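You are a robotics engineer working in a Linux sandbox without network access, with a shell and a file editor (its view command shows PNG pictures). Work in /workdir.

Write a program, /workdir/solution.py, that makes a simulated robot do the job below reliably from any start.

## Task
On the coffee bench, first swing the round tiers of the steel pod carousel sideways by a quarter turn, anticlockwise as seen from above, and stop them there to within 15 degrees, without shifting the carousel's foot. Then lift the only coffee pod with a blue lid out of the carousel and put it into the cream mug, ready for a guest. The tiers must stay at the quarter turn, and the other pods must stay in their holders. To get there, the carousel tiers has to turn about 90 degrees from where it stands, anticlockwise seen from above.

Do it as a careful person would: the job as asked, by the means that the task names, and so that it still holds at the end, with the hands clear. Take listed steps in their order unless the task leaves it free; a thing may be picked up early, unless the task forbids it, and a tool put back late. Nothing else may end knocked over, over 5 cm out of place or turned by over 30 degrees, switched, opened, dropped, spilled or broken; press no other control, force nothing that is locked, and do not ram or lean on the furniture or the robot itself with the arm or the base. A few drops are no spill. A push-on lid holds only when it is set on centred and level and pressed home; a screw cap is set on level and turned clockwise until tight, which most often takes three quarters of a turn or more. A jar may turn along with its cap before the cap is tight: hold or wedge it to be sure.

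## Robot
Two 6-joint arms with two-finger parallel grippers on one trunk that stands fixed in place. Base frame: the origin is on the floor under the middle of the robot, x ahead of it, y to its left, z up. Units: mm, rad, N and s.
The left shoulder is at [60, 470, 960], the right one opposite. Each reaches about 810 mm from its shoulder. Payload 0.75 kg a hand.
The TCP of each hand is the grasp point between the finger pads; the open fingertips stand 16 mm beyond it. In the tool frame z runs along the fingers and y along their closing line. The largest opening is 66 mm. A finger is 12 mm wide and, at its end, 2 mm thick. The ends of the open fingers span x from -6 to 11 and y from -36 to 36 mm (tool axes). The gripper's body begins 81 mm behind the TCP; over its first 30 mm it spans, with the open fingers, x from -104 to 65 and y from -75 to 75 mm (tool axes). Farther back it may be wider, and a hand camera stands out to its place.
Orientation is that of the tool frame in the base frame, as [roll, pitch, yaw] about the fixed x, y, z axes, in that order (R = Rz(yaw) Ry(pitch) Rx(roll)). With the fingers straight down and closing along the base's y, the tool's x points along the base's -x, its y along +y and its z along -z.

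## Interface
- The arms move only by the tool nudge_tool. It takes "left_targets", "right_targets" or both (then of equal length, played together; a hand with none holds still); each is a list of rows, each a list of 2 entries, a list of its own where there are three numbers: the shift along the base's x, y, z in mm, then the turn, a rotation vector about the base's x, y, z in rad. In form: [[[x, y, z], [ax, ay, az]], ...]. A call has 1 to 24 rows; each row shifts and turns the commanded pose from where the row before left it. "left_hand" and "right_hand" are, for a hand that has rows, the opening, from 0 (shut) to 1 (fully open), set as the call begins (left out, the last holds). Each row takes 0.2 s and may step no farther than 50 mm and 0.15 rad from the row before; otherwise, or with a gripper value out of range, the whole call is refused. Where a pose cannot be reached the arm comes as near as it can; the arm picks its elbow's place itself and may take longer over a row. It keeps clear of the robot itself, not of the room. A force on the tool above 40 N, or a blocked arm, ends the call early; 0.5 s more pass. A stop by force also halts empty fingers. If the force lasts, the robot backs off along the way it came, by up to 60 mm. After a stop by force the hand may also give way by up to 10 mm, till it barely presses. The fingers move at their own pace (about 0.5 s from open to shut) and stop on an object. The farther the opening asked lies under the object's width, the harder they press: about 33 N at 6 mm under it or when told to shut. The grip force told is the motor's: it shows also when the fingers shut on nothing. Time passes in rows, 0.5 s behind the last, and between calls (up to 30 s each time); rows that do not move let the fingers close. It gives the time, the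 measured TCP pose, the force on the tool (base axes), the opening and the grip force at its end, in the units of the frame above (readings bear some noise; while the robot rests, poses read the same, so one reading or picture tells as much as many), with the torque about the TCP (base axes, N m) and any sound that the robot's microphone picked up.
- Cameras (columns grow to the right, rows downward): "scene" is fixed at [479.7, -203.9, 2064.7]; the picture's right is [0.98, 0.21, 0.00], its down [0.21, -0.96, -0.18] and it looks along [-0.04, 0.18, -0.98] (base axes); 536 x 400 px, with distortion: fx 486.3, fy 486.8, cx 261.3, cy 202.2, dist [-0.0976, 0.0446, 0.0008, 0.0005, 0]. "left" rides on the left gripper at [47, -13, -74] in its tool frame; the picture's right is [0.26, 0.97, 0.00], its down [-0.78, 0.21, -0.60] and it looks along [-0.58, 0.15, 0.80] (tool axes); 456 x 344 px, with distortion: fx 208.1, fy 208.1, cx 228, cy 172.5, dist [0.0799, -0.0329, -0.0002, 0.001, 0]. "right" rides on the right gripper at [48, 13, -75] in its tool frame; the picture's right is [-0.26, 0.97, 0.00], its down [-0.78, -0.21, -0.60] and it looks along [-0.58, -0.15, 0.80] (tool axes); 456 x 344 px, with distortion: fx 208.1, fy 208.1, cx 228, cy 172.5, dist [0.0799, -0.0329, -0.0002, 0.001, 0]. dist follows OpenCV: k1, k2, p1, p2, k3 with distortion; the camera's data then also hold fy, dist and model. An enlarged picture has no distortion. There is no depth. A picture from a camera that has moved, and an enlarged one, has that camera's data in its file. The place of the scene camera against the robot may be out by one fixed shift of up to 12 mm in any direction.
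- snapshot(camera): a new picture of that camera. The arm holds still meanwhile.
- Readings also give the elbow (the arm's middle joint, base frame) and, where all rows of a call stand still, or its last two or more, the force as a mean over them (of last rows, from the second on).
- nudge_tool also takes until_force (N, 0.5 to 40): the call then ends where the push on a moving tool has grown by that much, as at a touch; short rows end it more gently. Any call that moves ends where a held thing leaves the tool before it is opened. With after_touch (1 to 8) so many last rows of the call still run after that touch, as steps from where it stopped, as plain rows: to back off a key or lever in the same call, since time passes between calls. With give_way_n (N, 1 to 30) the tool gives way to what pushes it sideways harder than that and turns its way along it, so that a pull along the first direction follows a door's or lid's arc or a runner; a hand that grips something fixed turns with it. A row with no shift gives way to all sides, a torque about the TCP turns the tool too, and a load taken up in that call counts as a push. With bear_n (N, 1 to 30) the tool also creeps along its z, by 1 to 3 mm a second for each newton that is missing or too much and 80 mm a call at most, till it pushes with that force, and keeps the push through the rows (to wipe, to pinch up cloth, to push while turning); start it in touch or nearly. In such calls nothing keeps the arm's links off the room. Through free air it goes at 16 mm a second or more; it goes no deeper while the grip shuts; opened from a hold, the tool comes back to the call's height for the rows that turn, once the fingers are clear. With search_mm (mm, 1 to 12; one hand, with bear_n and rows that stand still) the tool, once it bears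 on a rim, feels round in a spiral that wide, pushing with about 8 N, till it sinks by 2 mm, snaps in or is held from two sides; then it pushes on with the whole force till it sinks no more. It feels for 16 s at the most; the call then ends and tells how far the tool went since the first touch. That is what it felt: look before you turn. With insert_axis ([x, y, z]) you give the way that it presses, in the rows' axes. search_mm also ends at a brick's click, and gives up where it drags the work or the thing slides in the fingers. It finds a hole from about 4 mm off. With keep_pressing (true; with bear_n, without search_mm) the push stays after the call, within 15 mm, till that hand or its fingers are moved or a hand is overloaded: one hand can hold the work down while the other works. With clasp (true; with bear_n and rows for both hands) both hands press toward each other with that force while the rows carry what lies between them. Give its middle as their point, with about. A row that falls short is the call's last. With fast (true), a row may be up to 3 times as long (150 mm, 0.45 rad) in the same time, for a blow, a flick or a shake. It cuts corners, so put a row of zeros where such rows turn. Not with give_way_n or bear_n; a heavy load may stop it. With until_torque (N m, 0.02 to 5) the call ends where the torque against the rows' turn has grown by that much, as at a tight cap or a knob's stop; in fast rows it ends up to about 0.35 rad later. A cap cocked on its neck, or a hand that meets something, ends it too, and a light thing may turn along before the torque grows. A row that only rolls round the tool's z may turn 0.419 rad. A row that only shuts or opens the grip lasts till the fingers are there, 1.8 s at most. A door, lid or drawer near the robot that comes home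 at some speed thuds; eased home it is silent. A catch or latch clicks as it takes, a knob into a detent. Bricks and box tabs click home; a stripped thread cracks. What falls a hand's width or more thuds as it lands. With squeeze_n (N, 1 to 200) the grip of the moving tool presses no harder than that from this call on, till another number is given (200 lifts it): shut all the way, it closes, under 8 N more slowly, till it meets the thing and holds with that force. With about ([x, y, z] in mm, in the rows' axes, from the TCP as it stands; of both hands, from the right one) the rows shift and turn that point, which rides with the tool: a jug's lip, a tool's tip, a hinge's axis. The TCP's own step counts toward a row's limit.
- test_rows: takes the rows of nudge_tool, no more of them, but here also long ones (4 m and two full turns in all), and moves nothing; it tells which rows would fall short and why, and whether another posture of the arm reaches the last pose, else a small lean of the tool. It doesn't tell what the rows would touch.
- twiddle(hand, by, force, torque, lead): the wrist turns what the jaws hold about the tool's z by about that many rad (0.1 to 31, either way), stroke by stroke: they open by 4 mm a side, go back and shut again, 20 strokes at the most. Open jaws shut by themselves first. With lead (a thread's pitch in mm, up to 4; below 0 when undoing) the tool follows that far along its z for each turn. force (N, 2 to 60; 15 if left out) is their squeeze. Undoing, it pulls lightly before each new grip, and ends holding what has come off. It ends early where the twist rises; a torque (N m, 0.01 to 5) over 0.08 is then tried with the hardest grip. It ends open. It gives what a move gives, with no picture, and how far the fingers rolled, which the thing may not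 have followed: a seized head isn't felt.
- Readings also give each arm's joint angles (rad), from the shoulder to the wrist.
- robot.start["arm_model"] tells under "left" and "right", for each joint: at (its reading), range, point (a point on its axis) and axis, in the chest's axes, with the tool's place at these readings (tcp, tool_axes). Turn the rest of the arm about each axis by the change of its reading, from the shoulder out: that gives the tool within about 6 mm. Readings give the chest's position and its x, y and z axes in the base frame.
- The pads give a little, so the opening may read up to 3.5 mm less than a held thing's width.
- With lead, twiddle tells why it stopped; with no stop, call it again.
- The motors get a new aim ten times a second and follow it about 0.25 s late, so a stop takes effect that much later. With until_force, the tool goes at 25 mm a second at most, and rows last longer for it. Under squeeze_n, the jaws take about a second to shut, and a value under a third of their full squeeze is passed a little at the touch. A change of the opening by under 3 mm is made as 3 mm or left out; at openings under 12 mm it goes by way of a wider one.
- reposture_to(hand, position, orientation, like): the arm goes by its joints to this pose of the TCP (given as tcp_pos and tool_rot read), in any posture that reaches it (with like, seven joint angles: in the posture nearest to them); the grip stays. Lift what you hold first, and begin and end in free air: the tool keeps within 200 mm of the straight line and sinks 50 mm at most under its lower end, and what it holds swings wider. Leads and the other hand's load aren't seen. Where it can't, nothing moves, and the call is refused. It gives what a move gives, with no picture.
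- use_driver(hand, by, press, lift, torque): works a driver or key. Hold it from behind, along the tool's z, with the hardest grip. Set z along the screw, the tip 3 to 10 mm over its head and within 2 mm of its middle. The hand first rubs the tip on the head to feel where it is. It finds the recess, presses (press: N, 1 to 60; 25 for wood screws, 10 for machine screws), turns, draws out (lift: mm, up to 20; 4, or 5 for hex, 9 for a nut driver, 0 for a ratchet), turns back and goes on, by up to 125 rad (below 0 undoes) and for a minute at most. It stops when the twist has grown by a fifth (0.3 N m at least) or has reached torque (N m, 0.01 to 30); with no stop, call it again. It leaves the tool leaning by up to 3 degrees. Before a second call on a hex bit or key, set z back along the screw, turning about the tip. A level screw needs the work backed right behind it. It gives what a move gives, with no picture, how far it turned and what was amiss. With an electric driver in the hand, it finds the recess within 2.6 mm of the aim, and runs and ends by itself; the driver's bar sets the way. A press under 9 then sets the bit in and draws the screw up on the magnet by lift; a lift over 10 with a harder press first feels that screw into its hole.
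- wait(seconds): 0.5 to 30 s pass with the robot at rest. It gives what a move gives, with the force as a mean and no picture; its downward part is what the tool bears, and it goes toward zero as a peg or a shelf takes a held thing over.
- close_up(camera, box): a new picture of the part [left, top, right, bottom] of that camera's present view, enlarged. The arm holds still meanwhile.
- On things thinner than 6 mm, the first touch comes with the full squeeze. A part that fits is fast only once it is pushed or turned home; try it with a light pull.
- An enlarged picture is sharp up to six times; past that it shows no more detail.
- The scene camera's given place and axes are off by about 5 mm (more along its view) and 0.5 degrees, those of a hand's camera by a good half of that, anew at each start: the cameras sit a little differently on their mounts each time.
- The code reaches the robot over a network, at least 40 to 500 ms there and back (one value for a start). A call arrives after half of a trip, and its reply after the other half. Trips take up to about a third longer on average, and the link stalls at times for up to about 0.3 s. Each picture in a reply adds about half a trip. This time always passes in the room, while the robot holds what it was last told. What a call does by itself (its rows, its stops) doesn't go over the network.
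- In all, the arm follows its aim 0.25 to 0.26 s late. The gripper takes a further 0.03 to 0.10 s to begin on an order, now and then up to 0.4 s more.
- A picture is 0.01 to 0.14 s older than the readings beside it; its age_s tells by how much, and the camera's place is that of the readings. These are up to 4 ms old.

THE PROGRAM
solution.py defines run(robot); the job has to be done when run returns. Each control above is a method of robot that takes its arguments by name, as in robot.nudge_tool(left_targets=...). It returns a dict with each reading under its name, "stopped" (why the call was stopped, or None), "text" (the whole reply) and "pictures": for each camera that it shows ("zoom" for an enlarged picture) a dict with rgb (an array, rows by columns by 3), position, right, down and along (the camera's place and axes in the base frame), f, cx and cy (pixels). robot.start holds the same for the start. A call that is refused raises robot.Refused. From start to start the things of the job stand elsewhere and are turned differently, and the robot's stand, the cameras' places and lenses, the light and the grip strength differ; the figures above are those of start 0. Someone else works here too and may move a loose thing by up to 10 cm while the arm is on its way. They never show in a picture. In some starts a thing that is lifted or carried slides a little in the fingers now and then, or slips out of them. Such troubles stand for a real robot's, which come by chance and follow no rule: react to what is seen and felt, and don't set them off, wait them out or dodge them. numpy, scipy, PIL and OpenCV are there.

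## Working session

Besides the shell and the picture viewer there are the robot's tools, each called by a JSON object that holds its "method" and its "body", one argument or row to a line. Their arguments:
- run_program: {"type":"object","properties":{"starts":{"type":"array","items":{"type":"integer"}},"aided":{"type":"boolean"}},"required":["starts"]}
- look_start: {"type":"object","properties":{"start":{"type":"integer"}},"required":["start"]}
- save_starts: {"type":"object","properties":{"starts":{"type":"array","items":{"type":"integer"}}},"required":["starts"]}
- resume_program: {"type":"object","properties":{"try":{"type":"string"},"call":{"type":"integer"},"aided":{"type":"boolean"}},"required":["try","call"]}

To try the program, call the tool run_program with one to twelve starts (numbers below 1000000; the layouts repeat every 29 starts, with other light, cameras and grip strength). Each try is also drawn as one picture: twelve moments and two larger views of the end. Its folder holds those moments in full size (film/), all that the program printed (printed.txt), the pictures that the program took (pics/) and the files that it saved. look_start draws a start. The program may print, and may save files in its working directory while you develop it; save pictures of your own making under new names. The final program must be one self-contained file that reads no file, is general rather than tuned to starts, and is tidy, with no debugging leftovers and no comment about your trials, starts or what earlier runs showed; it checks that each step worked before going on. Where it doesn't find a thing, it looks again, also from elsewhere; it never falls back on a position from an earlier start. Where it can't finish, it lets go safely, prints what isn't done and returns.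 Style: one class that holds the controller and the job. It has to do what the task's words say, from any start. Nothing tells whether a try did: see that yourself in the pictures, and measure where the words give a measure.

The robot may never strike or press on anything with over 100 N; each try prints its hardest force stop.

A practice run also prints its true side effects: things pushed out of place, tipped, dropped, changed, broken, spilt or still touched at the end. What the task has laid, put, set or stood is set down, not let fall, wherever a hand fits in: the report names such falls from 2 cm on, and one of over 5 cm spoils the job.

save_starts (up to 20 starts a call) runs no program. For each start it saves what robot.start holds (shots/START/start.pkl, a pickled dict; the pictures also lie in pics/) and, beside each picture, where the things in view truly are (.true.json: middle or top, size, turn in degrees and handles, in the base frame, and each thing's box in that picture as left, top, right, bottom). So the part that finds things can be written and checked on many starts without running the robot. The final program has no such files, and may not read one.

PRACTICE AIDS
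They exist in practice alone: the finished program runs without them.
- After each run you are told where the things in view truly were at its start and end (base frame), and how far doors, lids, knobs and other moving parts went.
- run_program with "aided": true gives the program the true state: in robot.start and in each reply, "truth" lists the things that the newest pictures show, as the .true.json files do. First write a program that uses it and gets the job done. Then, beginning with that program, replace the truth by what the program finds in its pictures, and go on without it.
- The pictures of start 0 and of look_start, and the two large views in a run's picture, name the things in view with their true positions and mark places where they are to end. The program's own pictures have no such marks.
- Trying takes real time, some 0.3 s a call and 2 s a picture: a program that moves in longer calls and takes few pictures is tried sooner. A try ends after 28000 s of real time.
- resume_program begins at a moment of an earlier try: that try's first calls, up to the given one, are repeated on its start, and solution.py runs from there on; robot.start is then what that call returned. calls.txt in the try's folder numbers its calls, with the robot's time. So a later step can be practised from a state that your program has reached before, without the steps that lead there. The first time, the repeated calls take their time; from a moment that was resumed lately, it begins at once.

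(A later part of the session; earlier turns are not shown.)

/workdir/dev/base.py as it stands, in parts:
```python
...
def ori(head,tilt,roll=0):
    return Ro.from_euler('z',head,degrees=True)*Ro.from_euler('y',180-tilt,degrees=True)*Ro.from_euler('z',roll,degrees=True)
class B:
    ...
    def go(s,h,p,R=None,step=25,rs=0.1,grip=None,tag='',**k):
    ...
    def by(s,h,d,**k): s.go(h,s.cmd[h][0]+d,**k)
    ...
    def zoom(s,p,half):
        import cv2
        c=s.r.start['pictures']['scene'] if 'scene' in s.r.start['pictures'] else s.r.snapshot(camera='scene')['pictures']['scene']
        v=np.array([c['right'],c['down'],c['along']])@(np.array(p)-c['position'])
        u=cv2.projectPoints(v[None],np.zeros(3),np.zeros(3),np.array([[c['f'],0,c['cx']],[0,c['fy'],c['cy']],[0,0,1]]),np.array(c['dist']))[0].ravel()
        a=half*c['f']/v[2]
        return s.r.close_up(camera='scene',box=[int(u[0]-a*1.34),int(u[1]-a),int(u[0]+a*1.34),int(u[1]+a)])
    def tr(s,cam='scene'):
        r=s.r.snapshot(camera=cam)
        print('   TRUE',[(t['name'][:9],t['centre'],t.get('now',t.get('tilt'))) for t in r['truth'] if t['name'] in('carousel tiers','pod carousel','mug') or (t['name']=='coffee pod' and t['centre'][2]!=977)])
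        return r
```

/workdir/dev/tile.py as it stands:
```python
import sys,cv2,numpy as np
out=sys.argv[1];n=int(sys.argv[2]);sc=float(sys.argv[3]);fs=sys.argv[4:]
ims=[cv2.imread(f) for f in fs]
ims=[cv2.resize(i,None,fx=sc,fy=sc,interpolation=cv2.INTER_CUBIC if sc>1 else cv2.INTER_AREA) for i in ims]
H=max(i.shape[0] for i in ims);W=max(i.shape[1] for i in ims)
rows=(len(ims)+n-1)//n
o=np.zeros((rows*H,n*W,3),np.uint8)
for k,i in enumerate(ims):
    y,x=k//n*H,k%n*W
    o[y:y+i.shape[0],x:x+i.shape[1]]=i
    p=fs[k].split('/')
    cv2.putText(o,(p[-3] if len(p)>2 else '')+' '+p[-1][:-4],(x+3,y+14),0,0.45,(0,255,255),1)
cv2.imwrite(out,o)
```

{"method": "run_program", "body": {
  "starts": [0],
  "aided": true
}}

```text
start 0: the program ran to its end; ended at 62 s after 48 calls; force stops 0; side effects: pod wheel is still touched; picture: runs/005_start0/film.png
truly, at the start (base frame, mm): carousel tiers middle [620.0, 15.0, 1019.0], turned to 0.0 degrees (shut 0.0, open 360.0); coffee pod middle [650.0, 61.0, 1109.0], turned -30.0 degrees; mug middle [490.0, -137.0, 977.0], turned 178.0 degrees; small cup button middle [513.0, 260.0, 1158.0], slid to -0.0 (shut 0.0, open 3.0); toaster cancel button middle [510.0, -565.0, 968.0], slid to -0.0 (shut 0.0, open 2.0); brass weight middle [500.0, -390.0, 955.0], turned -90.0 degrees; toaster browning dial middle [507.0, -625.0, 968.0], turned to 100.0 degrees (shut 0.0, open 250.0); sugar packet dish middle [550.0, 385.0, 960.0], turned -90.0 degrees; sugar packet middle [550.0, 385.0, 948.0], turned -82.0 degrees; toaster lever middle [615.0, -595.0, 1053.0], slid to -0.0 (shut 0.0, open 76.0); brewer lid middle [569.0, 215.0, 1205.0], turned to -0.0 degrees (shut 0.0, open 80.0); toaster middle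 [632.0, -595.0, 1025.0], turned -90.0 degrees; painted glass bowl middle [670.0, -340.0, 993.0], turned -90.0 degrees
truly, at the end (base frame, mm): carousel tiers middle [619.0, 14.0, 1019.0], turned to 27.4 degrees (shut 0.0, open 360.0); coffee pod middle [625.0, 68.0, 1109.0], turned -4.0 degrees; mug middle [490.0, -137.0, 977.0], turned 178.0 degrees; coffee pod middle [564.0, 17.0, 977.0], turned 176.0 degrees; coffee pod middle [589.0, -32.0, 977.0], turned -124.0 degrees; coffee pod middle [644.0, -36.0, 977.0], turned -64.0 degrees; syrup bottle middle [670.0, -115.0, 1077.0], turned -90.0 degrees; coffee pod middle [650.0, 60.0, 977.0], turned 56.0 degrees; coffee pod middle [674.0, 10.0, 977.0], turned -4.0 degrees; pod carousel middle [619.0, 14.0, 1038.0], turned -91.0 degrees; syrup pump middle [654.0, -115.0, 1276.0], slid to -0.0 (shut 0.0, open 20.0); brewer lid middle [569.0, 215.0, 1205.0], turned to -0.0 degrees (shut 0.0, open 80.0); pod coffee brewer middle [640.0, 215.0, 1076.0], turned -90.0 degrees; brewer water tank middle [731.0, 215.0, 1132.0], turned -90.0 degrees; small cup button middle [513.0, 260.0, 1158.0], slid to -0.0 (shut 0.0, open 3.0); brass weight middle [500.0, -390.0, 955.0], turned -90.0 degrees
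truly, parts that move: carousel tiers turns from 0 (shut) to 360 (open) degrees: 0 at the start, -2.4 to 27.4 on the way, 27.4 at the end; small cup button slides from 0 (shut) to 3 (open) mm: -0 at the start, -0 to -0 on the way, -0 at the end; toaster cancel button slides from 0 (shut) to 2 (open) mm: -0 at the start, -0 to -0 on the way, -0 at the end; toaster browning dial turns from 0 (shut) to 250 (open) degrees: 100 at the start, 100 to 100 on the way, 100 at the end; toaster lever slides from 0 (shut) to 76 (open) mm: -0 at the start, -0 to -0 on the way, -0 at the end; brewer lid turns from 0 (shut) to 80 (open) degrees: -0 at the start, -0 to -0 on the way, -0 at the end; syrup pump slides from 0 (shut) to 20 (open) mm: -0 at the start, -0 to -0 on the way, -0 at the end
os [ 566.9   18.  1107.9] err [ 4.2  9.2 20.9] [-1.6 -2.3  0.8] F [-11.8, 18.6, 3.7] w 0.0 26.2 None []
   TRUE [('carousel ', [619.0, 14.0, 1020.0], 13.0), ('coffee po', [637.0, 65.0, 1110.0], 1), ('mug', [490.0, -137.0, 977.0], 0), ('coffee po', [631.0, -40.0, 978.0], 1), ('coffee po', [660.0, 51.0, 978.0], 1), ('coffee po', [671.0, -3.0, 978.0], 1), ('pod carou', [618.0, 14.0, 1038.0], 1)]
arc200 t 50.1 pos [ 569.4   10.2 1108. ] err [ 4.6  9.3 21. ] [-1.6 -2.4  1. ] F [-11.5, 20.8, 4.3] w 0.0 25.5 None []
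   TRUE [('carousel ', [619.0, 14.0, 1020.0], 18.5), ('coffee po', [633.0, 67.0, 1109.0], 0), ('mug', [490.0, -137.0, 977.0], 0), ('pod carou', [619.0, 14.0, 1038.0], 0)]
arc210 t 52.3 pos [ 572.4    2.1 1108.2] err [ 4.1  8.6 21.2] [-1.6 -2.3  1. ] F [-13.2, 21.2, 2.4] w 0.0 26.2 None []
   TRUE [('carousel ', [620.0, 14.0, 1019.0], 24.0), ('coffee po', [629.0, 68.0, 1109.0], 0), ('mug', [490.0, -137.0, 977.0], 0), ('pod carou', [619.0, 14.0, 1038.0], 0)]
arc220 t 54.5 pos [ 575.8   -4.4 1109.6] err [ 2.8  8.8 22.6] [-1.8 -2.4  0.9] F [-6.4, 11.0, 8.4] w 0.0 25.5 None []
   TRUE [('carousel ', [619.0, 14.0, 1019.0], 27.3), ('coffee po', [626.0, 68.0, 1109.0], 0), ('mug', [490.0, -137.0, 977.0], 0), ('pod carou', [619.0, 14.0, 1038.0], 0)]
arc230 t 56.3 pos [ 575.8   -4.7 1109.7] err [-3.  14.3 22.7] [-1.9 -2.4  1. ] F [-5.2, 9.8, 9.6] w 0.0 25.9 None ['left hand out of reach, approached as far as the arm can: row 1 (row 1: the arm is stretched; short by 4.0 mm and 0.0 rad)']
   TRUE [('carousel ', [619.0, 14.0, 1019.0], 27.3), ('coffee po', [625.0, 68.0, 1109.0], 0), ('mug', [490.0, -137.0, 977.0], 0), ('pod carou', [619.0, 14.0, 1038.0], 0)]
arc240 t 58.3 pos [ 575.8   -4.8 1109.7] err [-9.7 18.9 22.7] [-1.9 -2.4  1. ] F [-2.9, 6.9, 10.7] w 0.0 25.7 None ['left hand out of reach, approached as far as the arm can: row 2 (row 2: the arm is stretched; short by 5.0 mm and 0.0 rad)']
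   TRUE [('carousel ', [619.0, 14.0, 1019.0], 27.4), ('coffee po', [625.0, 68.0, 1109.0], 0), ('mug', [490.0, -137.0, 977.0], 0), ('pod carou', [619.0, 14.0, 1038.0], 0)]
 t 60.8 pos [ 575.7   -4.9 1109.6] err [ -9.8  18.8 -47.4] [-1.9 -2.4  1. ] F [1.1, -0.1, 13.4] w 0.0 26.0 None ['left hand out of reach, approached as far as the arm can: row 1 (row 1: the arm is stretched; short by 5.0 mm and 0.0 rad)']
   TRUE [('carousel ', [619.0, 14.0, 1019.0], 27.4), ('coffee po', [625.0, 68.0, 1109.0], 0), ('mug', [490.0, -137.0, 977.0], 0), ('pod carou', [619.0, 14.0, 1038.0], 0)]
```

```bash
cd /workdir; cut -c1-150 runs/005_start0/printed.txt | head -32; python3 dev/tile.py pics/t.png 3 1 $(ls runs/005_start0/pics/*zoom.png) $(ls runs/005_start0/pics/*left.png | sed -n '2p;3p;5p;9p')
```

```text
 t 2.7 pos [ 401.3 -328.8 1194.2] err [ 1.3  1.2 -5.8] [-0.5  0.8 -0.3] F [9.9, 2.4, 9.9] w 66.0 0.1 None []
 t 5.2 pos [ 478.3 -221.  1196.5] err [-1.7 -1.  -3.5] [-0.1  0.5 -0.1] F [-4.2, -5.0, -0.4] w 66.0 0.0 None []
 t 9.3 pos [ 479.4 -220.  1194.8] err [-0.6  0.  -5.2] [-26.   -4.1  -0.6] F [-9.1, -8.5, -5.7] w 66.0 0.0 None ['right hand out of reach, approached 
 t 14.3 pos [ 332.4 -466.7 1193.9] err [ 2.4  3.3 -6.1] [-19.3   0.5  16.4] F [1.9, 1.9, -9.0] w 66.0 0.0 None []
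 t 17.8 pos [ 327.3  153.6 1167.1] err [-2.7  3.6 -2.9] [0.7 0.3 0.4] F [-5.3, 11.1, -8.7] w 0.0 25.3 None []
 t 20.3 pos [ 485.8   63.6 1144. ] err [-4.2 -1.4 -6. ] [ 1.1  0.6 -0.1] F [-12.6, 16.1, -7.4] w 0.0 25.5 None []
 t 22.1 pos [ 564.9   38.3 1128.8] err [-3.1 -1.7 -6.2] [ 0.4  0.1 -0.2] F [-18.9, 22.8, -12.1] w 0.0 25.7 None []
down t 23.8 pos [ 566.    37.3 1125.9] err [-2.  -2.7 -5.1] [ 0.4  0.2 -0.2] F [6.1, -6.9, 8.6] w 0.0 26.1 None []
down t 25.1 pos [ 567.6   37.1 1117.1] err [-0.4 -2.9 -9.9] [ 0.6  0.4 -0.1] F [5.8, -7.8, 7.6] w 0.0 25.4 None []
down t 26.3 pos [ 568.    36.5 1110.9] err [  0.   -3.5 -12.1] [ 0.8  0.6 -0.2] F [10.0, -11.3, 9.2] w 0.0 25.7 None []
   TRUE [('carousel ', [620.0, 15.0, 1019.0], 0.0), ('coffee po', [650.0, 61.0, 1109.0], 0), ('mug', [490.0, -137.0, 977.0], 0), ('pod carou', [620.0,
down t 28.1 pos [ 569.1   36.4 1107.5] err [  1.1  -3.6 -11.5] [0.6 0.3 0.1] F [17.7, -21.3, 14.2] w 0.0 26.2 None []
down t 29.2 pos [ 569.    36.7 1107.6] err [ 1.  -3.3 -7.4] [ 0.2 -0.2  0. ] F [15.2, -18.1, 12.3] w 0.0 25.8 None []
down t 30.4 pos [ 569.3   37.3 1107.8] err [ 1.3 -2.7 -3.2] [ 0.1 -0.5  0.1] F [18.1, -20.8, 16.1] w 0.0 26.3 None []
   TRUE [('carousel ', [620.0, 15.0, 1019.0], -0.6), ('coffee po', [650.0, 61.0, 1109.0], 0), ('mug', [490.0, -137.0, 977.0], 0), ('pod carou', [620.0
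down t 32.2 pos [ 569.4   37.5 1107.9] err [ 1.4 -2.5  0.9] [-0.2 -0.8  0. ] F [16.3, -20.8, 17.2] w 0.0 26.0 None []
down t 33.4 pos [ 568.4   39.5 1107.9] err [ 0.4 -0.5  4.9] [-0.3 -1.   0.1] F [14.2, -17.3, 15.7] w 0.0 25.7 None []
down t 34.5 pos [ 568.5   39.8 1108. ] err [ 0.5 -0.2  9. ] [-0.5 -1.5  0. ] F [15.8, -19.4, 19.0] w 0.0 26.1 None []
   TRUE [('carousel ', [619.0, 15.0, 1020.0], -1.9), ('coffee po', [650.0, 61.0, 1109.0], 0), ('mug', [490.0, -137.0, 977.0], 0), ('coffee po', [668.0
down t 36.3 pos [ 568.1   40.1 1108.1] err [ 0.1  0.1 13.1] [-0.7 -1.8 -0. ] F [13.5, -15.9, 18.7] w 0.0 25.8 None []
down t 37.4 pos [ 568.1   40.3 1108.3] err [ 0.1  0.3 17.3] [-0.8 -2.1 -0.1] F [14.8, -18.4, 21.5] w 0.0 25.8 None []
down t 38.5 pos [ 567.7   40.7 1108.5] err [-0.3  0.7 21.5] [-0.9 -2.5 -0.2] F [14.8, -16.4, 23.0] w 0.0 25.5 None []
   TRUE [('carousel ', [619.0, 16.0, 1020.0], -2.4), ('coffee po', [649.0, 62.0, 1110.0], 1), ('mug', [490.0, -137.0, 977.0], 0), ('coffee po', [618.0
arc160 t 41.4 pos [ 567.2   40.3 1108.3] err [ 2.4  7.2 21.3] [-0.8 -2.5  0.1] F [-10.5, 16.5, 5.3] w 0.0 25.7 None []
   TRUE [('carousel ', [619.0, 16.0, 1020.0], -1.9), ('coffee po', [649.0, 61.0, 1110.0], 1), ('mug', [490.0, -137.0, 977.0], 0), ('coffee po', [618.0
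arc170 t 43.5 pos [ 566.5   33.9 1108.1] err [ 3.8  8.7 21.1] [-1.2 -2.3  0.5] F [-9.8, 17.1, 3.4] w 0.0 25.9 None []
   TRUE [('carousel ', [619.0, 15.0, 1020.0], 2.4), ('coffee po', [646.0, 62.0, 1110.0], 1), ('mug', [490.0, -137.0, 977.0], 0), ('coffee po', [621.0,
arc180 t 45.7 pos [ 565.8   26.  1107.9] err [ 3.8  9.  20.9] [-1.6 -2.2  0.9] F [-10.2, 17.5, 3.8] w 0.0 25.7 None []
   TRUE [('carousel ', [618.0, 14.0, 1020.0], 7.7), ('coffee po', [641.0, 64.0, 1110.0], 1), ('mug', [490.0, -137.0, 977.0], 0), ('coffee po', [626.0,
arc190 t 48.0 pos [ 566.9   18.  1107.9] err [ 4.2  9.2 20.9] [-1.6 -2.3  0.8] F [-11.8, 18.6, 3.7] w 0.0 26.2 None []
   TRUE [('carousel ', [619.0, 14.0, 1020.0], 13.0), ('coffee po', [637.0, 65.0, 1110.0], 1), ('mug', [490.0, -137.0, 977.0], 0), ('coffee po', [631.0
arc200 t 50.1 pos [ 569.4   10.2 1108. ] err [ 4.6  9.3 21. ] [-1.6 -2.4  1. ] F [-11.5, 20.8, 4.3] w 0.0 25.5 None []
```

View /workdir/pics/t.png

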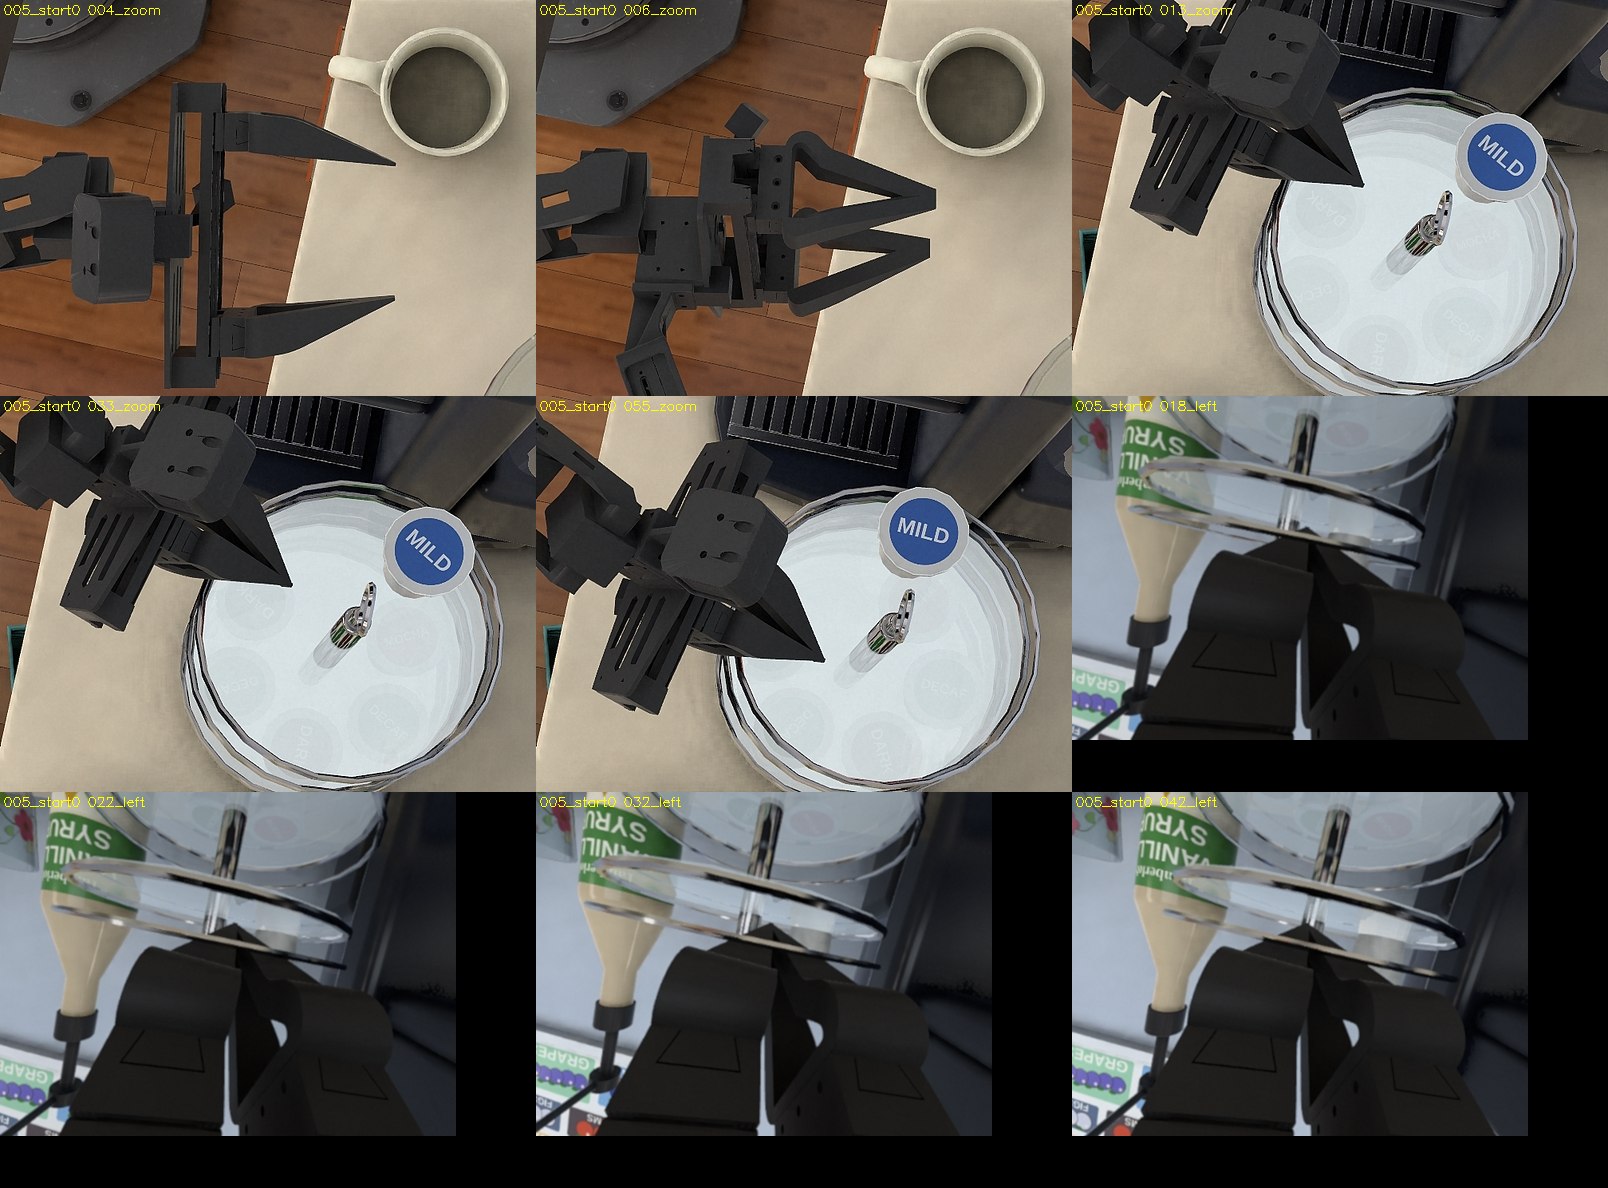

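```bash
cd /workdir; cat > dev/jl.py <<'E'
import sys,json,numpy as np
sys.path.insert(0,'dev');from kin import *
np.set_printoptions(precision=1,suppress=True,linewidth=200)
for l in open(sys.argv[1]):
    d=json.loads(l)
    if d['h']!='left':continue
    q,e=ik(d['h'],np.array(d['p']),np.array(d['R']),d['q'])
    qm,e2=ik(d['h'],np.array(d['pos']),Ro.from_euler('xyz',d['rot']).as_matrix(),d['q'])
    I=[0,1,3,4,5,6]
    print(d['tag'],np.degrees(q[I]),'err',1000*(qm-q)[I],'read-fk',1000*(d['q']-qm)[I],round(e,1))
E
ls runs/005_start0; python3 dev/jl.py $(find runs/005_start0 -name log.jsonl)
```

```text
calls.txt
film
film.png
log.jsonl
pics
printed.txt
solution.py
 [ 61.6  -7.5  86.4 -26.8  71.1  43.4] err [ 4.7 -7.3 13.6 -5.5 11.   6.9] read-fk [-0.5 -1.  -0.1  1.7 -1.3 -1. ] 0.0
 [ 53.1  19.5  62.5 -37.5  56.1  47.4] err [ 9.2  1.9  8.6 -2.1 13.  -1.5] read-fk [ 0.4 -0.3  0.6 -3.   0.9  1.3] 0.0
 [ 48.3  36.8  38.5 -33.8  56.6  39.4] err [  6.4 -12.5  41.5 -13.7 -17.9  16.2] read-fk [ 1.1  0.5 -1.1 -1.7  2.   1.1] 0.0
down [ 48.3  36.4  40.  -34.3  55.7  40.1] err [ 6.   1.6 11.7 -6.2 -3.2  6.5] read-fk [-0.5 -1.7  0.9 -2.  -1.9  1.9] 0.0
down [ 48.3  36.   41.4 -34.7  54.8  40.9] err [ 3.9  8.4 13.  -5.5 -6.2  6.7] read-fk [-0.4 -0.5  2.2 -0.5 -1.8  1.1] 0.0
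down [ 48.3  35.7  42.7 -35.1  54.   41.6] err [ 3.8 14.3  7.8 -3.2 -3.4  3.5] read-fk [-0.3 -1.   1.3 -2.5 -0.1  1.9] 0.0
down [ 48.3  35.5  43.9 -35.5  53.2  42.3] err [  4.1  17.3   4.4 -12.1  -5.9  12.2] read-fk [-0.6  0.7 -1.1 -0.4 -0.6 -1.1] 0.0
down [ 48.3  35.2  45.1 -35.9  52.4  43. ] err [  3.9  11.8   5.2 -15.  -10.8  15.7] read-fk [-0.4  1.3 -3.8 -0.   1.8 -1.8] 0.0
down [ 48.3  35.   46.3 -36.4  51.7  43.7] err [  3.9  11.4  -4.8 -17.2  -5.4  13.4] read-fk [-0.4 -1.6  2.3  0.6 -1.4 -0.7] 0.0
down [ 48.3  34.8  47.4 -36.8  50.9  44.4] err [  3.1   7.7  -8.  -16.5  -7.7  11.5] read-fk [0.4 0.3 0.4 0.5 1.6 1.1] 0.0
down [ 48.3  34.7  48.4 -37.2  50.2  45.1] err [  2.5  -3.5   0.3 -18.8  -8.3  13.6] read-fk [-0.  -1.7  2.8 -1.5 -2.4  2.9] 0.0
down [ 48.3  34.5  49.4 -37.7  49.5  45.8] err [  2.3  -8.1  -0.3 -23.  -11.8  13.9] read-fk [ 0.1  0.3 -0.2  1.4  0.1 -0.4] 0.0
down [ 48.3  34.4  50.4 -38.1  48.9  46.4] err [  2.8 -12.5  -3.  -24.5 -10.8  12.9] read-fk [-0.3 -0.2 -0.4  0.8  1.  -1.6] 0.0
down [ 48.3  34.3  51.3 -38.6  48.2  47.1] err [  2.6 -15.5  -8.4 -24.3  -9.6   7.9] read-fk [-0.1 -0.5  0.6 -2.4 -0.8  2.4] 0.0
down [ 48.3  34.2  52.2 -39.   47.6  47.8] err [  2.7 -21.5  -8.1 -26.7 -11.1   7. ] read-fk [-0.3 -0.2  0.6 -0.8 -0.1  1.1] 0.0
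arc160 [ 49.   35.1  50.7 -39.3  48.6  48.1] err [ -7.4 -33.4  12.7 -28.8 -18.8   9.1] read-fk [-0.5 -1.   0.1  0.  -1.8 -0.2] 0.0
arc170 [ 49.8  36.5  48.2 -39.2  49.8  48. ] err [-10.4 -33.4  13.3 -27.9 -18.9  16. ] read-fk [ 0.6  1.6 -2.  -1.2  1.  -0. ] 0.0
arc180 [ 50.4  38.4  44.9 -39.   51.4  47.4] err [-10.  -34.8  17.3 -30.5 -19.8  27.9] read-fk [-0.8 -0.5 -0.3  0.5 -0.4 -0.3] 0.0
arc190 [ 50.9  40.8  40.6 -38.4  53.2  46.4] err [-10.6 -36.8  22.5 -30.8 -24.2  27.5] read-fk [ 0.1  1.6 -3.2  1.   4.6 -0.9] 0.0
arc200 [ 51.3  43.9  34.9 -37.5  55.4  44.8] err [-10.1 -36.9  24.1 -33.5 -24.5  29.9] read-fk [ 0.5  0.8  0.1  0.2 -0.3  0.7] 0.0
arc210 [ 51.5  48.2  26.8 -36.2  58.6  42.2] err [ -8.7 -39.2  28.6 -31.9 -26.1  30.4] read-fk [-1.4 -3.2  4.2  0.4 -2.8  0.4] 0.0
arc220 [ 51.5  56.3  11.2 -33.9  64.5  37.3] err [ -7.2 -69.3  84.  -35.5 -47.9  44.4] read-fk [  0.6   7.1 -14.5   1.5   8.4  -3.1] 1.4
arc230 [ 51.3  56.7  11.2 -33.8  63.   37.4] err [ -3.4 -62.7  56.  -32.5  -9.6  36. ] read-fk [ 0.1 -3.9  8.5 -2.  -3.6  1.7] 7.0
arc240 [ 51.   57.1  11.2 -33.7  61.5  37.4] err [  2.3 -65.1  46.8 -33.5  20.8  33.5] read-fk [-0.  -8.5 17.6 -3.3 -7.3  6.6] 12.5
 [ 50.7  51.8  11.2 -32.2  61.6  34. ] err [  7.8  25.6  50.5 -60.7  16.   94.5] read-fk [-0.3 -7.8 16.  -0.5 -5.8  5. ] 34.2
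```

```bash
cd /workdir; cat > /tmp/f.py <<'E'
import pickle,numpy as np,cv2
from scipy.spatial.transform import Rotation as Ro
np.set_printoptions(precision=3,suppress=True,linewidth=200)
T=[]
for s in range(12):
    d=pickle.load(open(f'shots/{s}/start.pkl','rb'))
    c=d['pictures']['left'];R=Ro.from_euler('xyz',d['left_tool_rot']).as_matrix();p=np.array(d['left_tcp_pos'])
    A=np.array([c['right'],c['down'],c['along']])
    print(s,R.T@(c['position']-p),(A@R)[2],c['f'],c['cx'],c['cy'],c['dist'][:2],c['rgb'].shape,d['pictures']['scene']['rgb'].shape)
    im=cv2.resize(c['rgb'][90:200,130:340,::-1],None,fx=2.5,fy=2.5,interpolation=cv2.INTER_CUBIC)
    for x in(-6,6):
      for y in(-33,33):
        v=A@(p+R@[x,y,16]-c['position'])
        u=cv2.projectPoints(v[None],np.zeros(3),np.zeros(3),np.array([[c['f'],0,c['cx']],[0,c['fy'],c['cy']],[0,0,1]]),np.array(c['dist']))[0].ravel()
        cv2.circle(im,(int((u[0]-130)*2.5),int((u[1]-90)*2.5)),2,(0,255,0),-1)
    T.append(im)
cv2.imwrite('pics/t.png',np.vstack([np.hstack(T[i:i+3]) for i in range(0,12,3)]))
E
python3 /tmp/f.py
```

```text
0 [ 46.667 -12.17  -73.7  ] [-0.577  0.154  0.802] 208.1 228.0 172.5 [ 0.08  -0.033] (344, 456, 3) (400, 536, 3)
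1 [ 48.806 -12.657 -75.132] [-0.578  0.152  0.802] 208.1 228.0 172.5 [ 0.08  -0.033] (344, 456, 3) (400, 536, 3)
2 [ 48.583 -12.852 -74.879] [-0.577  0.152  0.802] 208.1 228.0 172.5 [ 0.08  -0.033] (344, 456, 3) (400, 536, 3)
3 [ 48.879 -13.239 -74.673] [-0.577  0.151  0.803] 208.1 228.0 172.5 [ 0.08  -0.033] (344, 456, 3) (400, 536, 3)
4 [ 48.003 -13.208 -74.868] [-0.576  0.152  0.803] 208.1 228.0 172.5 [ 0.08  -0.033] (344, 456, 3) (400, 536, 3)
5 [ 47.45  -12.858 -74.449] [-0.579  0.152  0.801] 208.1 228.0 172.5 [ 0.08  -0.033] (344, 456, 3) (400, 536, 3)
6 [ 48.119 -13.302 -74.732] [-0.578  0.152  0.802] 208.1 228.0 172.5 [ 0.08  -0.033] (344, 456, 3) (400, 536, 3)
7 [ 48.666 -12.998 -74.563] [-0.577  0.152  0.803] 208.1 228.0 172.5 [ 0.08  -0.033] (344, 456, 3) (400, 536, 3)
8 [ 47.769 -11.874 -74.654] [-0.578  0.154  0.801] 208.1 228.0 172.5 [ 0.08  -0.033] (344, 456, 3) (400, 536, 3)
9 [ 48.225 -12.563 -74.084] [-0.577  0.153  0.802] 208.1 228.0 172.5 [ 0.08  -0.033] (344, 456, 3) (400, 536, 3)
10 [ 49.004 -12.359 -74.829] [-0.576  0.152  0.803] 208.1 228.0 172.5 [ 0.08  -0.033] (344, 456, 3) (400, 536, 3)
11 [ 48.325 -13.552 -74.69 ] [-0.578  0.153  0.802] 208.1 228.0 172.5 [ 0.08  -0.033] (344, 456, 3) (400, 536, 3)
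```

View /workdir/pics/t.png

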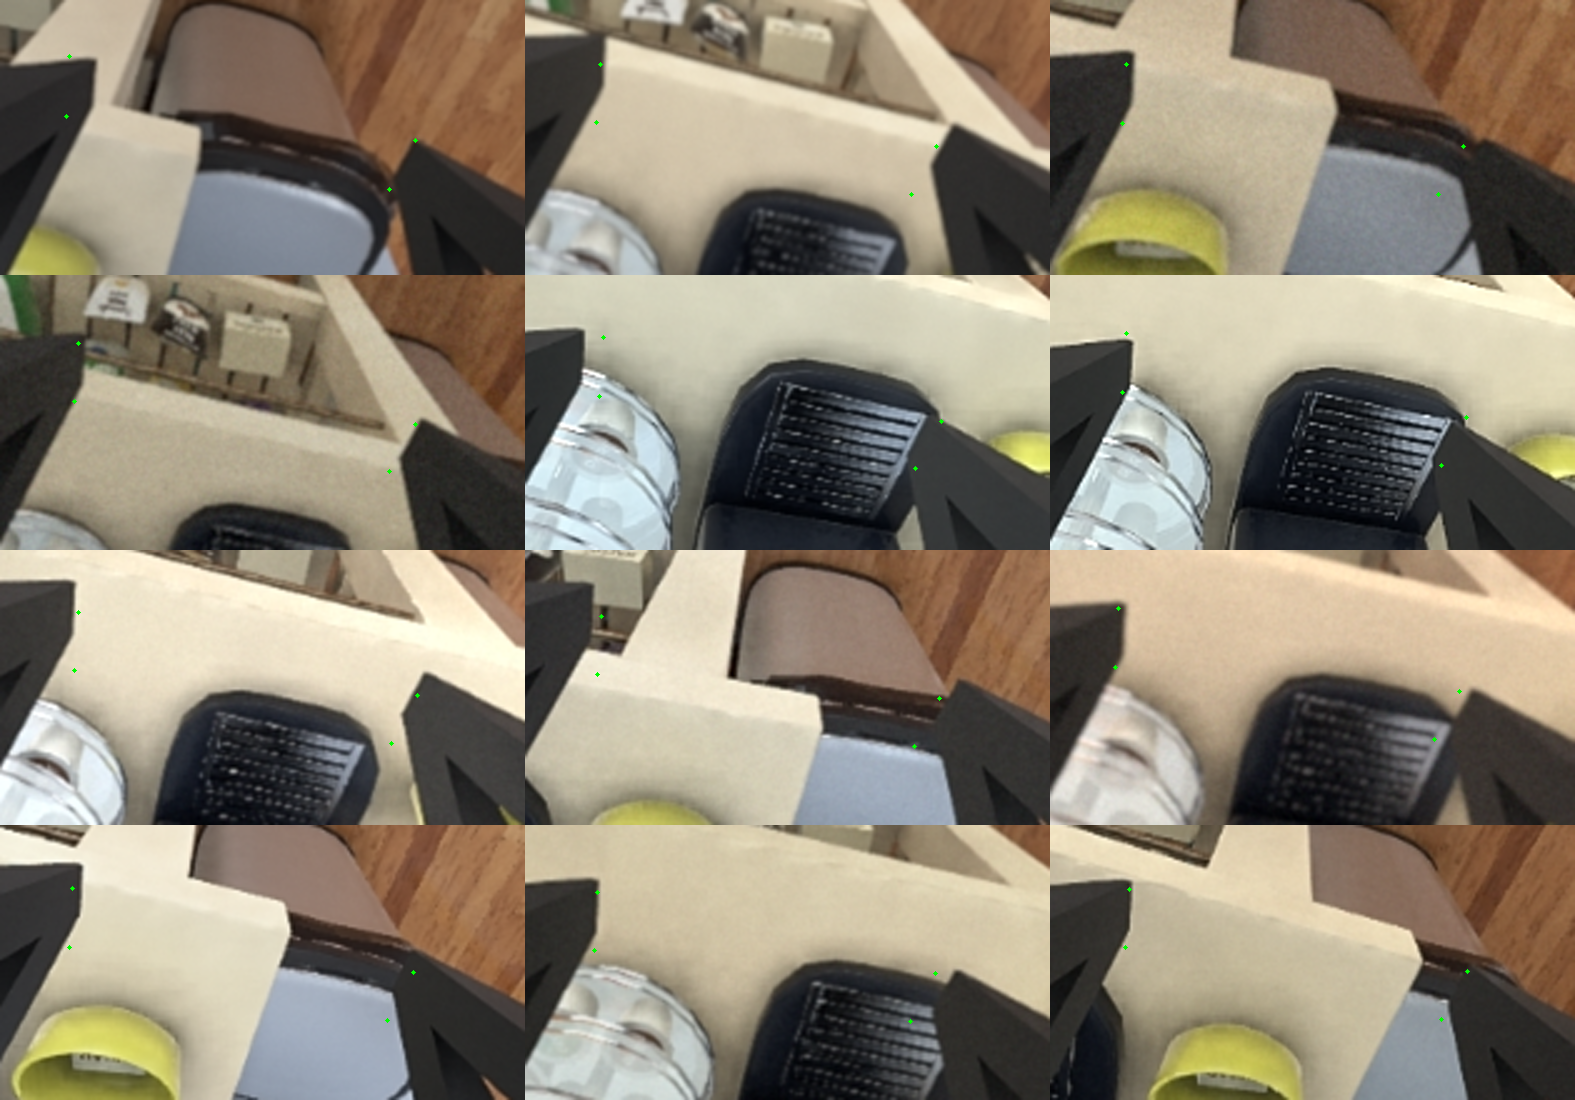

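```bash
cd /workdir; cat > /tmp/b.py <<'E'
import json,numpy as np
np.set_printoptions(precision=1,suppress=True)
def bp(f,u,v,z):
    c=json.load(open(f));d=np.array(c['along'])+np.array(c['right'])*(u-c['cx'])/c['f']+np.array(c['down'])*(v-c['cy'])/c['f']
    p=np.array(c['position']);return p+d*(z-p[2])/d[2]
f='runs/005_start0/pics/013_zoom.json'
lid=bp(f,1501-1072,157,1131);print(lid)
print(bp(f,1363-1072,185,1124)-lid+[650,61,1131])
f='runs/004_start0/pics/008_zoom.json'
lid=bp(f,1554-1072,250,1131);print(lid)
for u,v,z in((1434,105,1215),(1555,132,1215),(1422,133,1115),(1425,122,1140),(1415,85,1210),(1400,50,1210)):print(bp(f,u-1072,v,z)-lid+[30,46,1131])
E
python3 /tmp/b.py
cat dev/base.py > solution.py; cat >> solution.py <<'E'
def run(robot):
    b=B(robot)
    C=np.array([620,15,0.])
    b.go('left',[330,150,1170],ori(-20,50),grip=0)
    b.go('left',C+[-130,40,1150],ori(-5,70))
    P=lambda a:C+[83*np.cos(np.radians(a))+12,83*np.sin(np.radians(a)),0]
    b.go('left',P(155)+[0,0,1140])
    for i in range(6):
        b.by('left',[0,0,-4],tag='down')
    z=b.cmd['left'][0][2]
    for a in range(165,256,10):
        b.go('left',P(a)+[0,0,z],ori(-5-(a-155)*.3,70),step=3,tag=f'arc{a}')
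        b.tr('left')
    b.by('left',[-3,3,30],step=4)
    b.tr()
    b.go('left',C+[-150,20,1190],ori(0,70),grip=1)
    b.tr('left')
    b.go('left',C+[-100,28,1160],ori(0,70))
    b.tr('left')
    b.go('left',C+[-52,28,1143],ori(0,70),step=4)
    b.tr('left');b.zoom(C+[-60,40,1100],130)
    b.by('left',[0,0,0],grip=0,squeeze_n=10);b.by('left',[0,0,0])
    b.tr('left');robot.close_up(camera='left',box=[114,50,342,222])
    b.by('left',[-5,0,55],step=5)
    b.tr('left')
    b.go('left',[470,-60,1170],ori(-30,70))
    b.tr('left')
    b.go('left',[470,-100,1130],ori(-45,70))
    b.tr('left')
    b.go('left',[505,-135,1110],ori(-45,70),step=5)
    b.tr('left');b.zoom([508,-138,1040],100)
E
```

```text
[ 638.4   49.5 1131. ]
[ 580.6   31.6 1124. ]
[ 638.1   49.6 1131. ]
[ -98.9  120.4 1215. ]
[  -0.2  118.6 1215. ]
[-100.9  130.9 1115. ]
[-101.   132.4 1140. ]
[-117.1  135.7 1210. ]
[-134.9  162.6 1210. ]
```

{"method": "run_program", "body": {
  "starts": [0],
  "aided": true
}}

```text
start 0: the program ran to its end; ended at 72 s after 51 calls; force stops 0; side effects: none; picture: runs/006_start0/film.png
truly, at the start (base frame, mm): carousel tiers middle [620.0, 15.0, 1019.0], turned to 0.0 degrees (shut 0.0, open 360.0); coffee pod middle [650.0, 61.0, 1109.0], turned -30.0 degrees; mug middle [490.0, -137.0, 977.0], turned 178.0 degrees; small cup button middle [513.0, 260.0, 1158.0], slid to -0.0 (shut 0.0, open 3.0); toaster cancel button middle [510.0, -565.0, 968.0], slid to -0.0 (shut 0.0, open 2.0); brass weight middle [500.0, -390.0, 955.0], turned -90.0 degrees; toaster browning dial middle [507.0, -625.0, 968.0], turned to 100.0 degrees (shut 0.0, open 250.0); sugar packet dish middle [550.0, 385.0, 960.0], turned -90.0 degrees; sugar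 packet middle [550.0, 385.0, 948.0], turned -82.0 degrees; toaster lever middle [615.0, -595.0, 1053.0], slid to -0.0 (shut 0.0, open 76.0); brewer lid middle [569.0, 215.0, 1205.0], turned to -0.0 degrees (shut 0.0, open 80.0); toaster middle [632.0, -595.0, 1025.0], turned -90.0 degrees; painted glass bowl middle [670.0, -340.0, 993.0], turned -90.0 degrees
truly, at the end (base frame, mm): carousel tiers middle [619.0, -2.0, 1019.0], turned to 29.5 degrees (shut 0.0, open 360.0); coffee pod middle [620.0, 54.0, 1109.0], turned 7.0 degrees; mug middle [490.0, -137.0, 977.0], turned 178.0 degrees; coffee pod middle [586.0, -48.0, 977.0], turned -124.0 degrees; coffee pod middle [565.0, 3.0, 977.0], turned 176.0 degrees; syrup bottle middle [670.0, -115.0, 1077.0], turned -90.0 degrees; coffee pod middle [638.0, -58.0, 977.0], turned -70.0 degrees; pod carousel middle [619.0, -2.0, 1037.0], turned -92.0 degrees; coffee pod middle [664.0, -7.0, 977.0], turned 1.0 degrees; coffee pod middle [640.0, 42.0, 977.0], turned 62.0 degrees; syrup pump middle [654.0, -115.0, 1276.0], slid to -0.0 (shut 0.0, open 20.0); brass weight middle [500.0, -390.0, 955.0], turned -90.0 degrees; painted glass bowl middle [670.0, -340.0, 993.0], turned -90.0 degrees; toaster cancel button middle [510.0, -565.0, 968.0], slid to -0.0 (shut 0.0, open 2.0); toaster browning dial middle [507.0, -625.0, 968.0], turned to 100.0 degrees (shut 0.0, open 250.0); toaster lever middle [615.0, -595.0, 1053.0], slid to -0.0 (shut 0.0, open 76.0)
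truly, parts that move: carousel tiers turns from 0 (shut) to 360 (open) degrees: 0 at the start, 0 to 70.8 on the way, 29.5 at the end; small cup button slides from 0 (shut) to 3 (open) mm: -0 at the start, -0 to -0 on the way, -0 at the end; toaster cancel button slides from 0 (shut) to 2 (open) mm: -0 at the start, -0 to -0 on the way, -0 at the end; toaster browning dial turns from 0 (shut) to 250 (open) degrees: 100 at the start, 100 to 100 on the way, 100 at the end; toaster lever slides from 0 (shut) to 76 (open) mm: -0 at the start, -0 to -0 on the way, -0 at the end; brewer lid turns from 0 (shut) to 80 (open) degrees: -0 at the start, -0 to -0 on the way, -0 at the end; syrup pump slides from 0 (shut) to 20 (open) mm: -0 at the start, -0 to -0 on the way, -0 at the end; large cup button slides from 0 (shut) to 3 (open) mm: -0 at the start, -0 to -0 on the way, -0 at the end
e po', [586.0, 58.0, 1109.0], 0), ('mug', [490.0, -137.0, 977.0], 0), ('pod carou', [620.0, 15.0, 1037.0], 0)]
 t 43.4 pos [ 453.7   36.3 1141. ] err [-16.3   1.3 -49. ] [2.4 0.8 4. ] F [12.7, -24.9, 4.4] w 65.7 0.1 None []
   TRUE [('carousel ', [613.0, 4.0, 1019.0], 41.0), ('coffee po', [604.0, 58.0, 1109.0], 0), ('mug', [490.0, -137.0, 977.0], 0), ('pod carou', [613.0, 4.0, 1037.0], 0)]
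 t 45.7 pos [ 496.2   53.5 1132. ] err [-23.8  10.5 -28. ] [0.7 0.1 4.4] F [-7.5, 10.2, -1.1] w 65.7 0.1 None []
   TRUE [('carousel ', [613.0, 4.0, 1019.0], 41.0), ('coffee po', [604.0, 58.0, 1109.0], 0), ('mug', [490.0, -137.0, 977.0], 0), ('pod carou', [613.0, 4.0, 1037.0], 0)]
 t 50.0 pos [ 543.4   52.6 1113.4] err [-24.6   9.6 -29.6] [0.8 0.3 4.6] F [-16.0, 20.6, -6.8] w 65.7 0.0 None []
   TRUE [('carousel ', [613.0, 4.0, 1019.0], 41.0), ('coffee po', [604.0, 58.0, 1109.0], 0), ('mug', [490.0, -137.0, 977.0], 0), ('pod carou', [613.0, 4.0, 1037.0], 0)]
 t 56.4 pos [ 545.5   53.6 1116.2] err [-22.5  10.6 -26.8] [ 0.6 -0.2  4.7] F [-12.1, 17.2, -3.9] w 0.0 1.0 None []
 t 57.5 pos [ 545.5   53.5 1116.2] err [-22.5  10.5 -26.8] [ 0.5 -0.2  4.7] F [-10.5, 14.4, -2.5] w 0.0 1.3 None []
   TRUE [('carousel ', [619.0, -2.0, 1019.0], 29.5), ('coffee po', [620.0, 54.0, 1109.0], 0), ('mug', [490.0, -137.0, 977.0], 0), ('pod carou', [619.0, -2.0, 1037.0], 0)]
 t 62.2 pos [ 542.9   53.2 1168. ] err [-20.1  10.2 -30. ] [ 0.4 -0.   4.6] F [-15.8, 26.2, -12.6] w 0.0 0.7 None []
   TRUE [('carousel ', [619.0, -2.0, 1019.0], 29.5), ('coffee po', [620.0, 54.0, 1109.0], 0), ('mug', [490.0, -137.0, 977.0], 0), ('pod carou', [619.0, -2.0, 1037.0], 0)]
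 t 65.0 pos [ 455.5  -56.8 1115.5] err [-14.5   3.2 -54.5] [2.1 0.6 5.1] F [12.3, -25.9, 3.9] w 0.0 0.8 None []
   TRUE [('carousel ', [619.0, -2.0, 1019.0], 29.5), ('coffee po', [620.0, 54.0, 1109.0], 0), ('mug', [490.0, -137.0, 977.0], 0), ('pod carou', [619.0, -2.0, 1037.0], 0)]
 t 67.2 pos [ 447.8  -90.5 1104.7] err [-22.2   9.5 -25.3] [-0.1 -0.2  5.2] F [0.6, -4.3, 4.9] w 0.0 0.7 None []
   TRUE [('carousel ', [619.0, -2.0, 1019.0], 29.5), ('coffee po', [620.0, 54.0, 1109.0], 0), ('mug', [490.0, -137.0, 977.0], 0), ('pod carou', [619.0, -2.0, 1037.0], 0)]
 t 70.9 pos [ 481.8 -126.3 1077.7] err [-23.2   8.7 -32.3] [0.3 0.4 4.3] F [-14.1, 26.3, -4.4] w 0.0 1.0 None []
   TRUE [('carousel ', [619.0, -2.0, 1019.0], 29.5), ('coffee po', [620.0, 54.0, 1109.0], 0), ('mug', [490.0, -137.0, 977.0], 0), ('pod carou', [619.0, -2.0, 1037.0], 0)]
```

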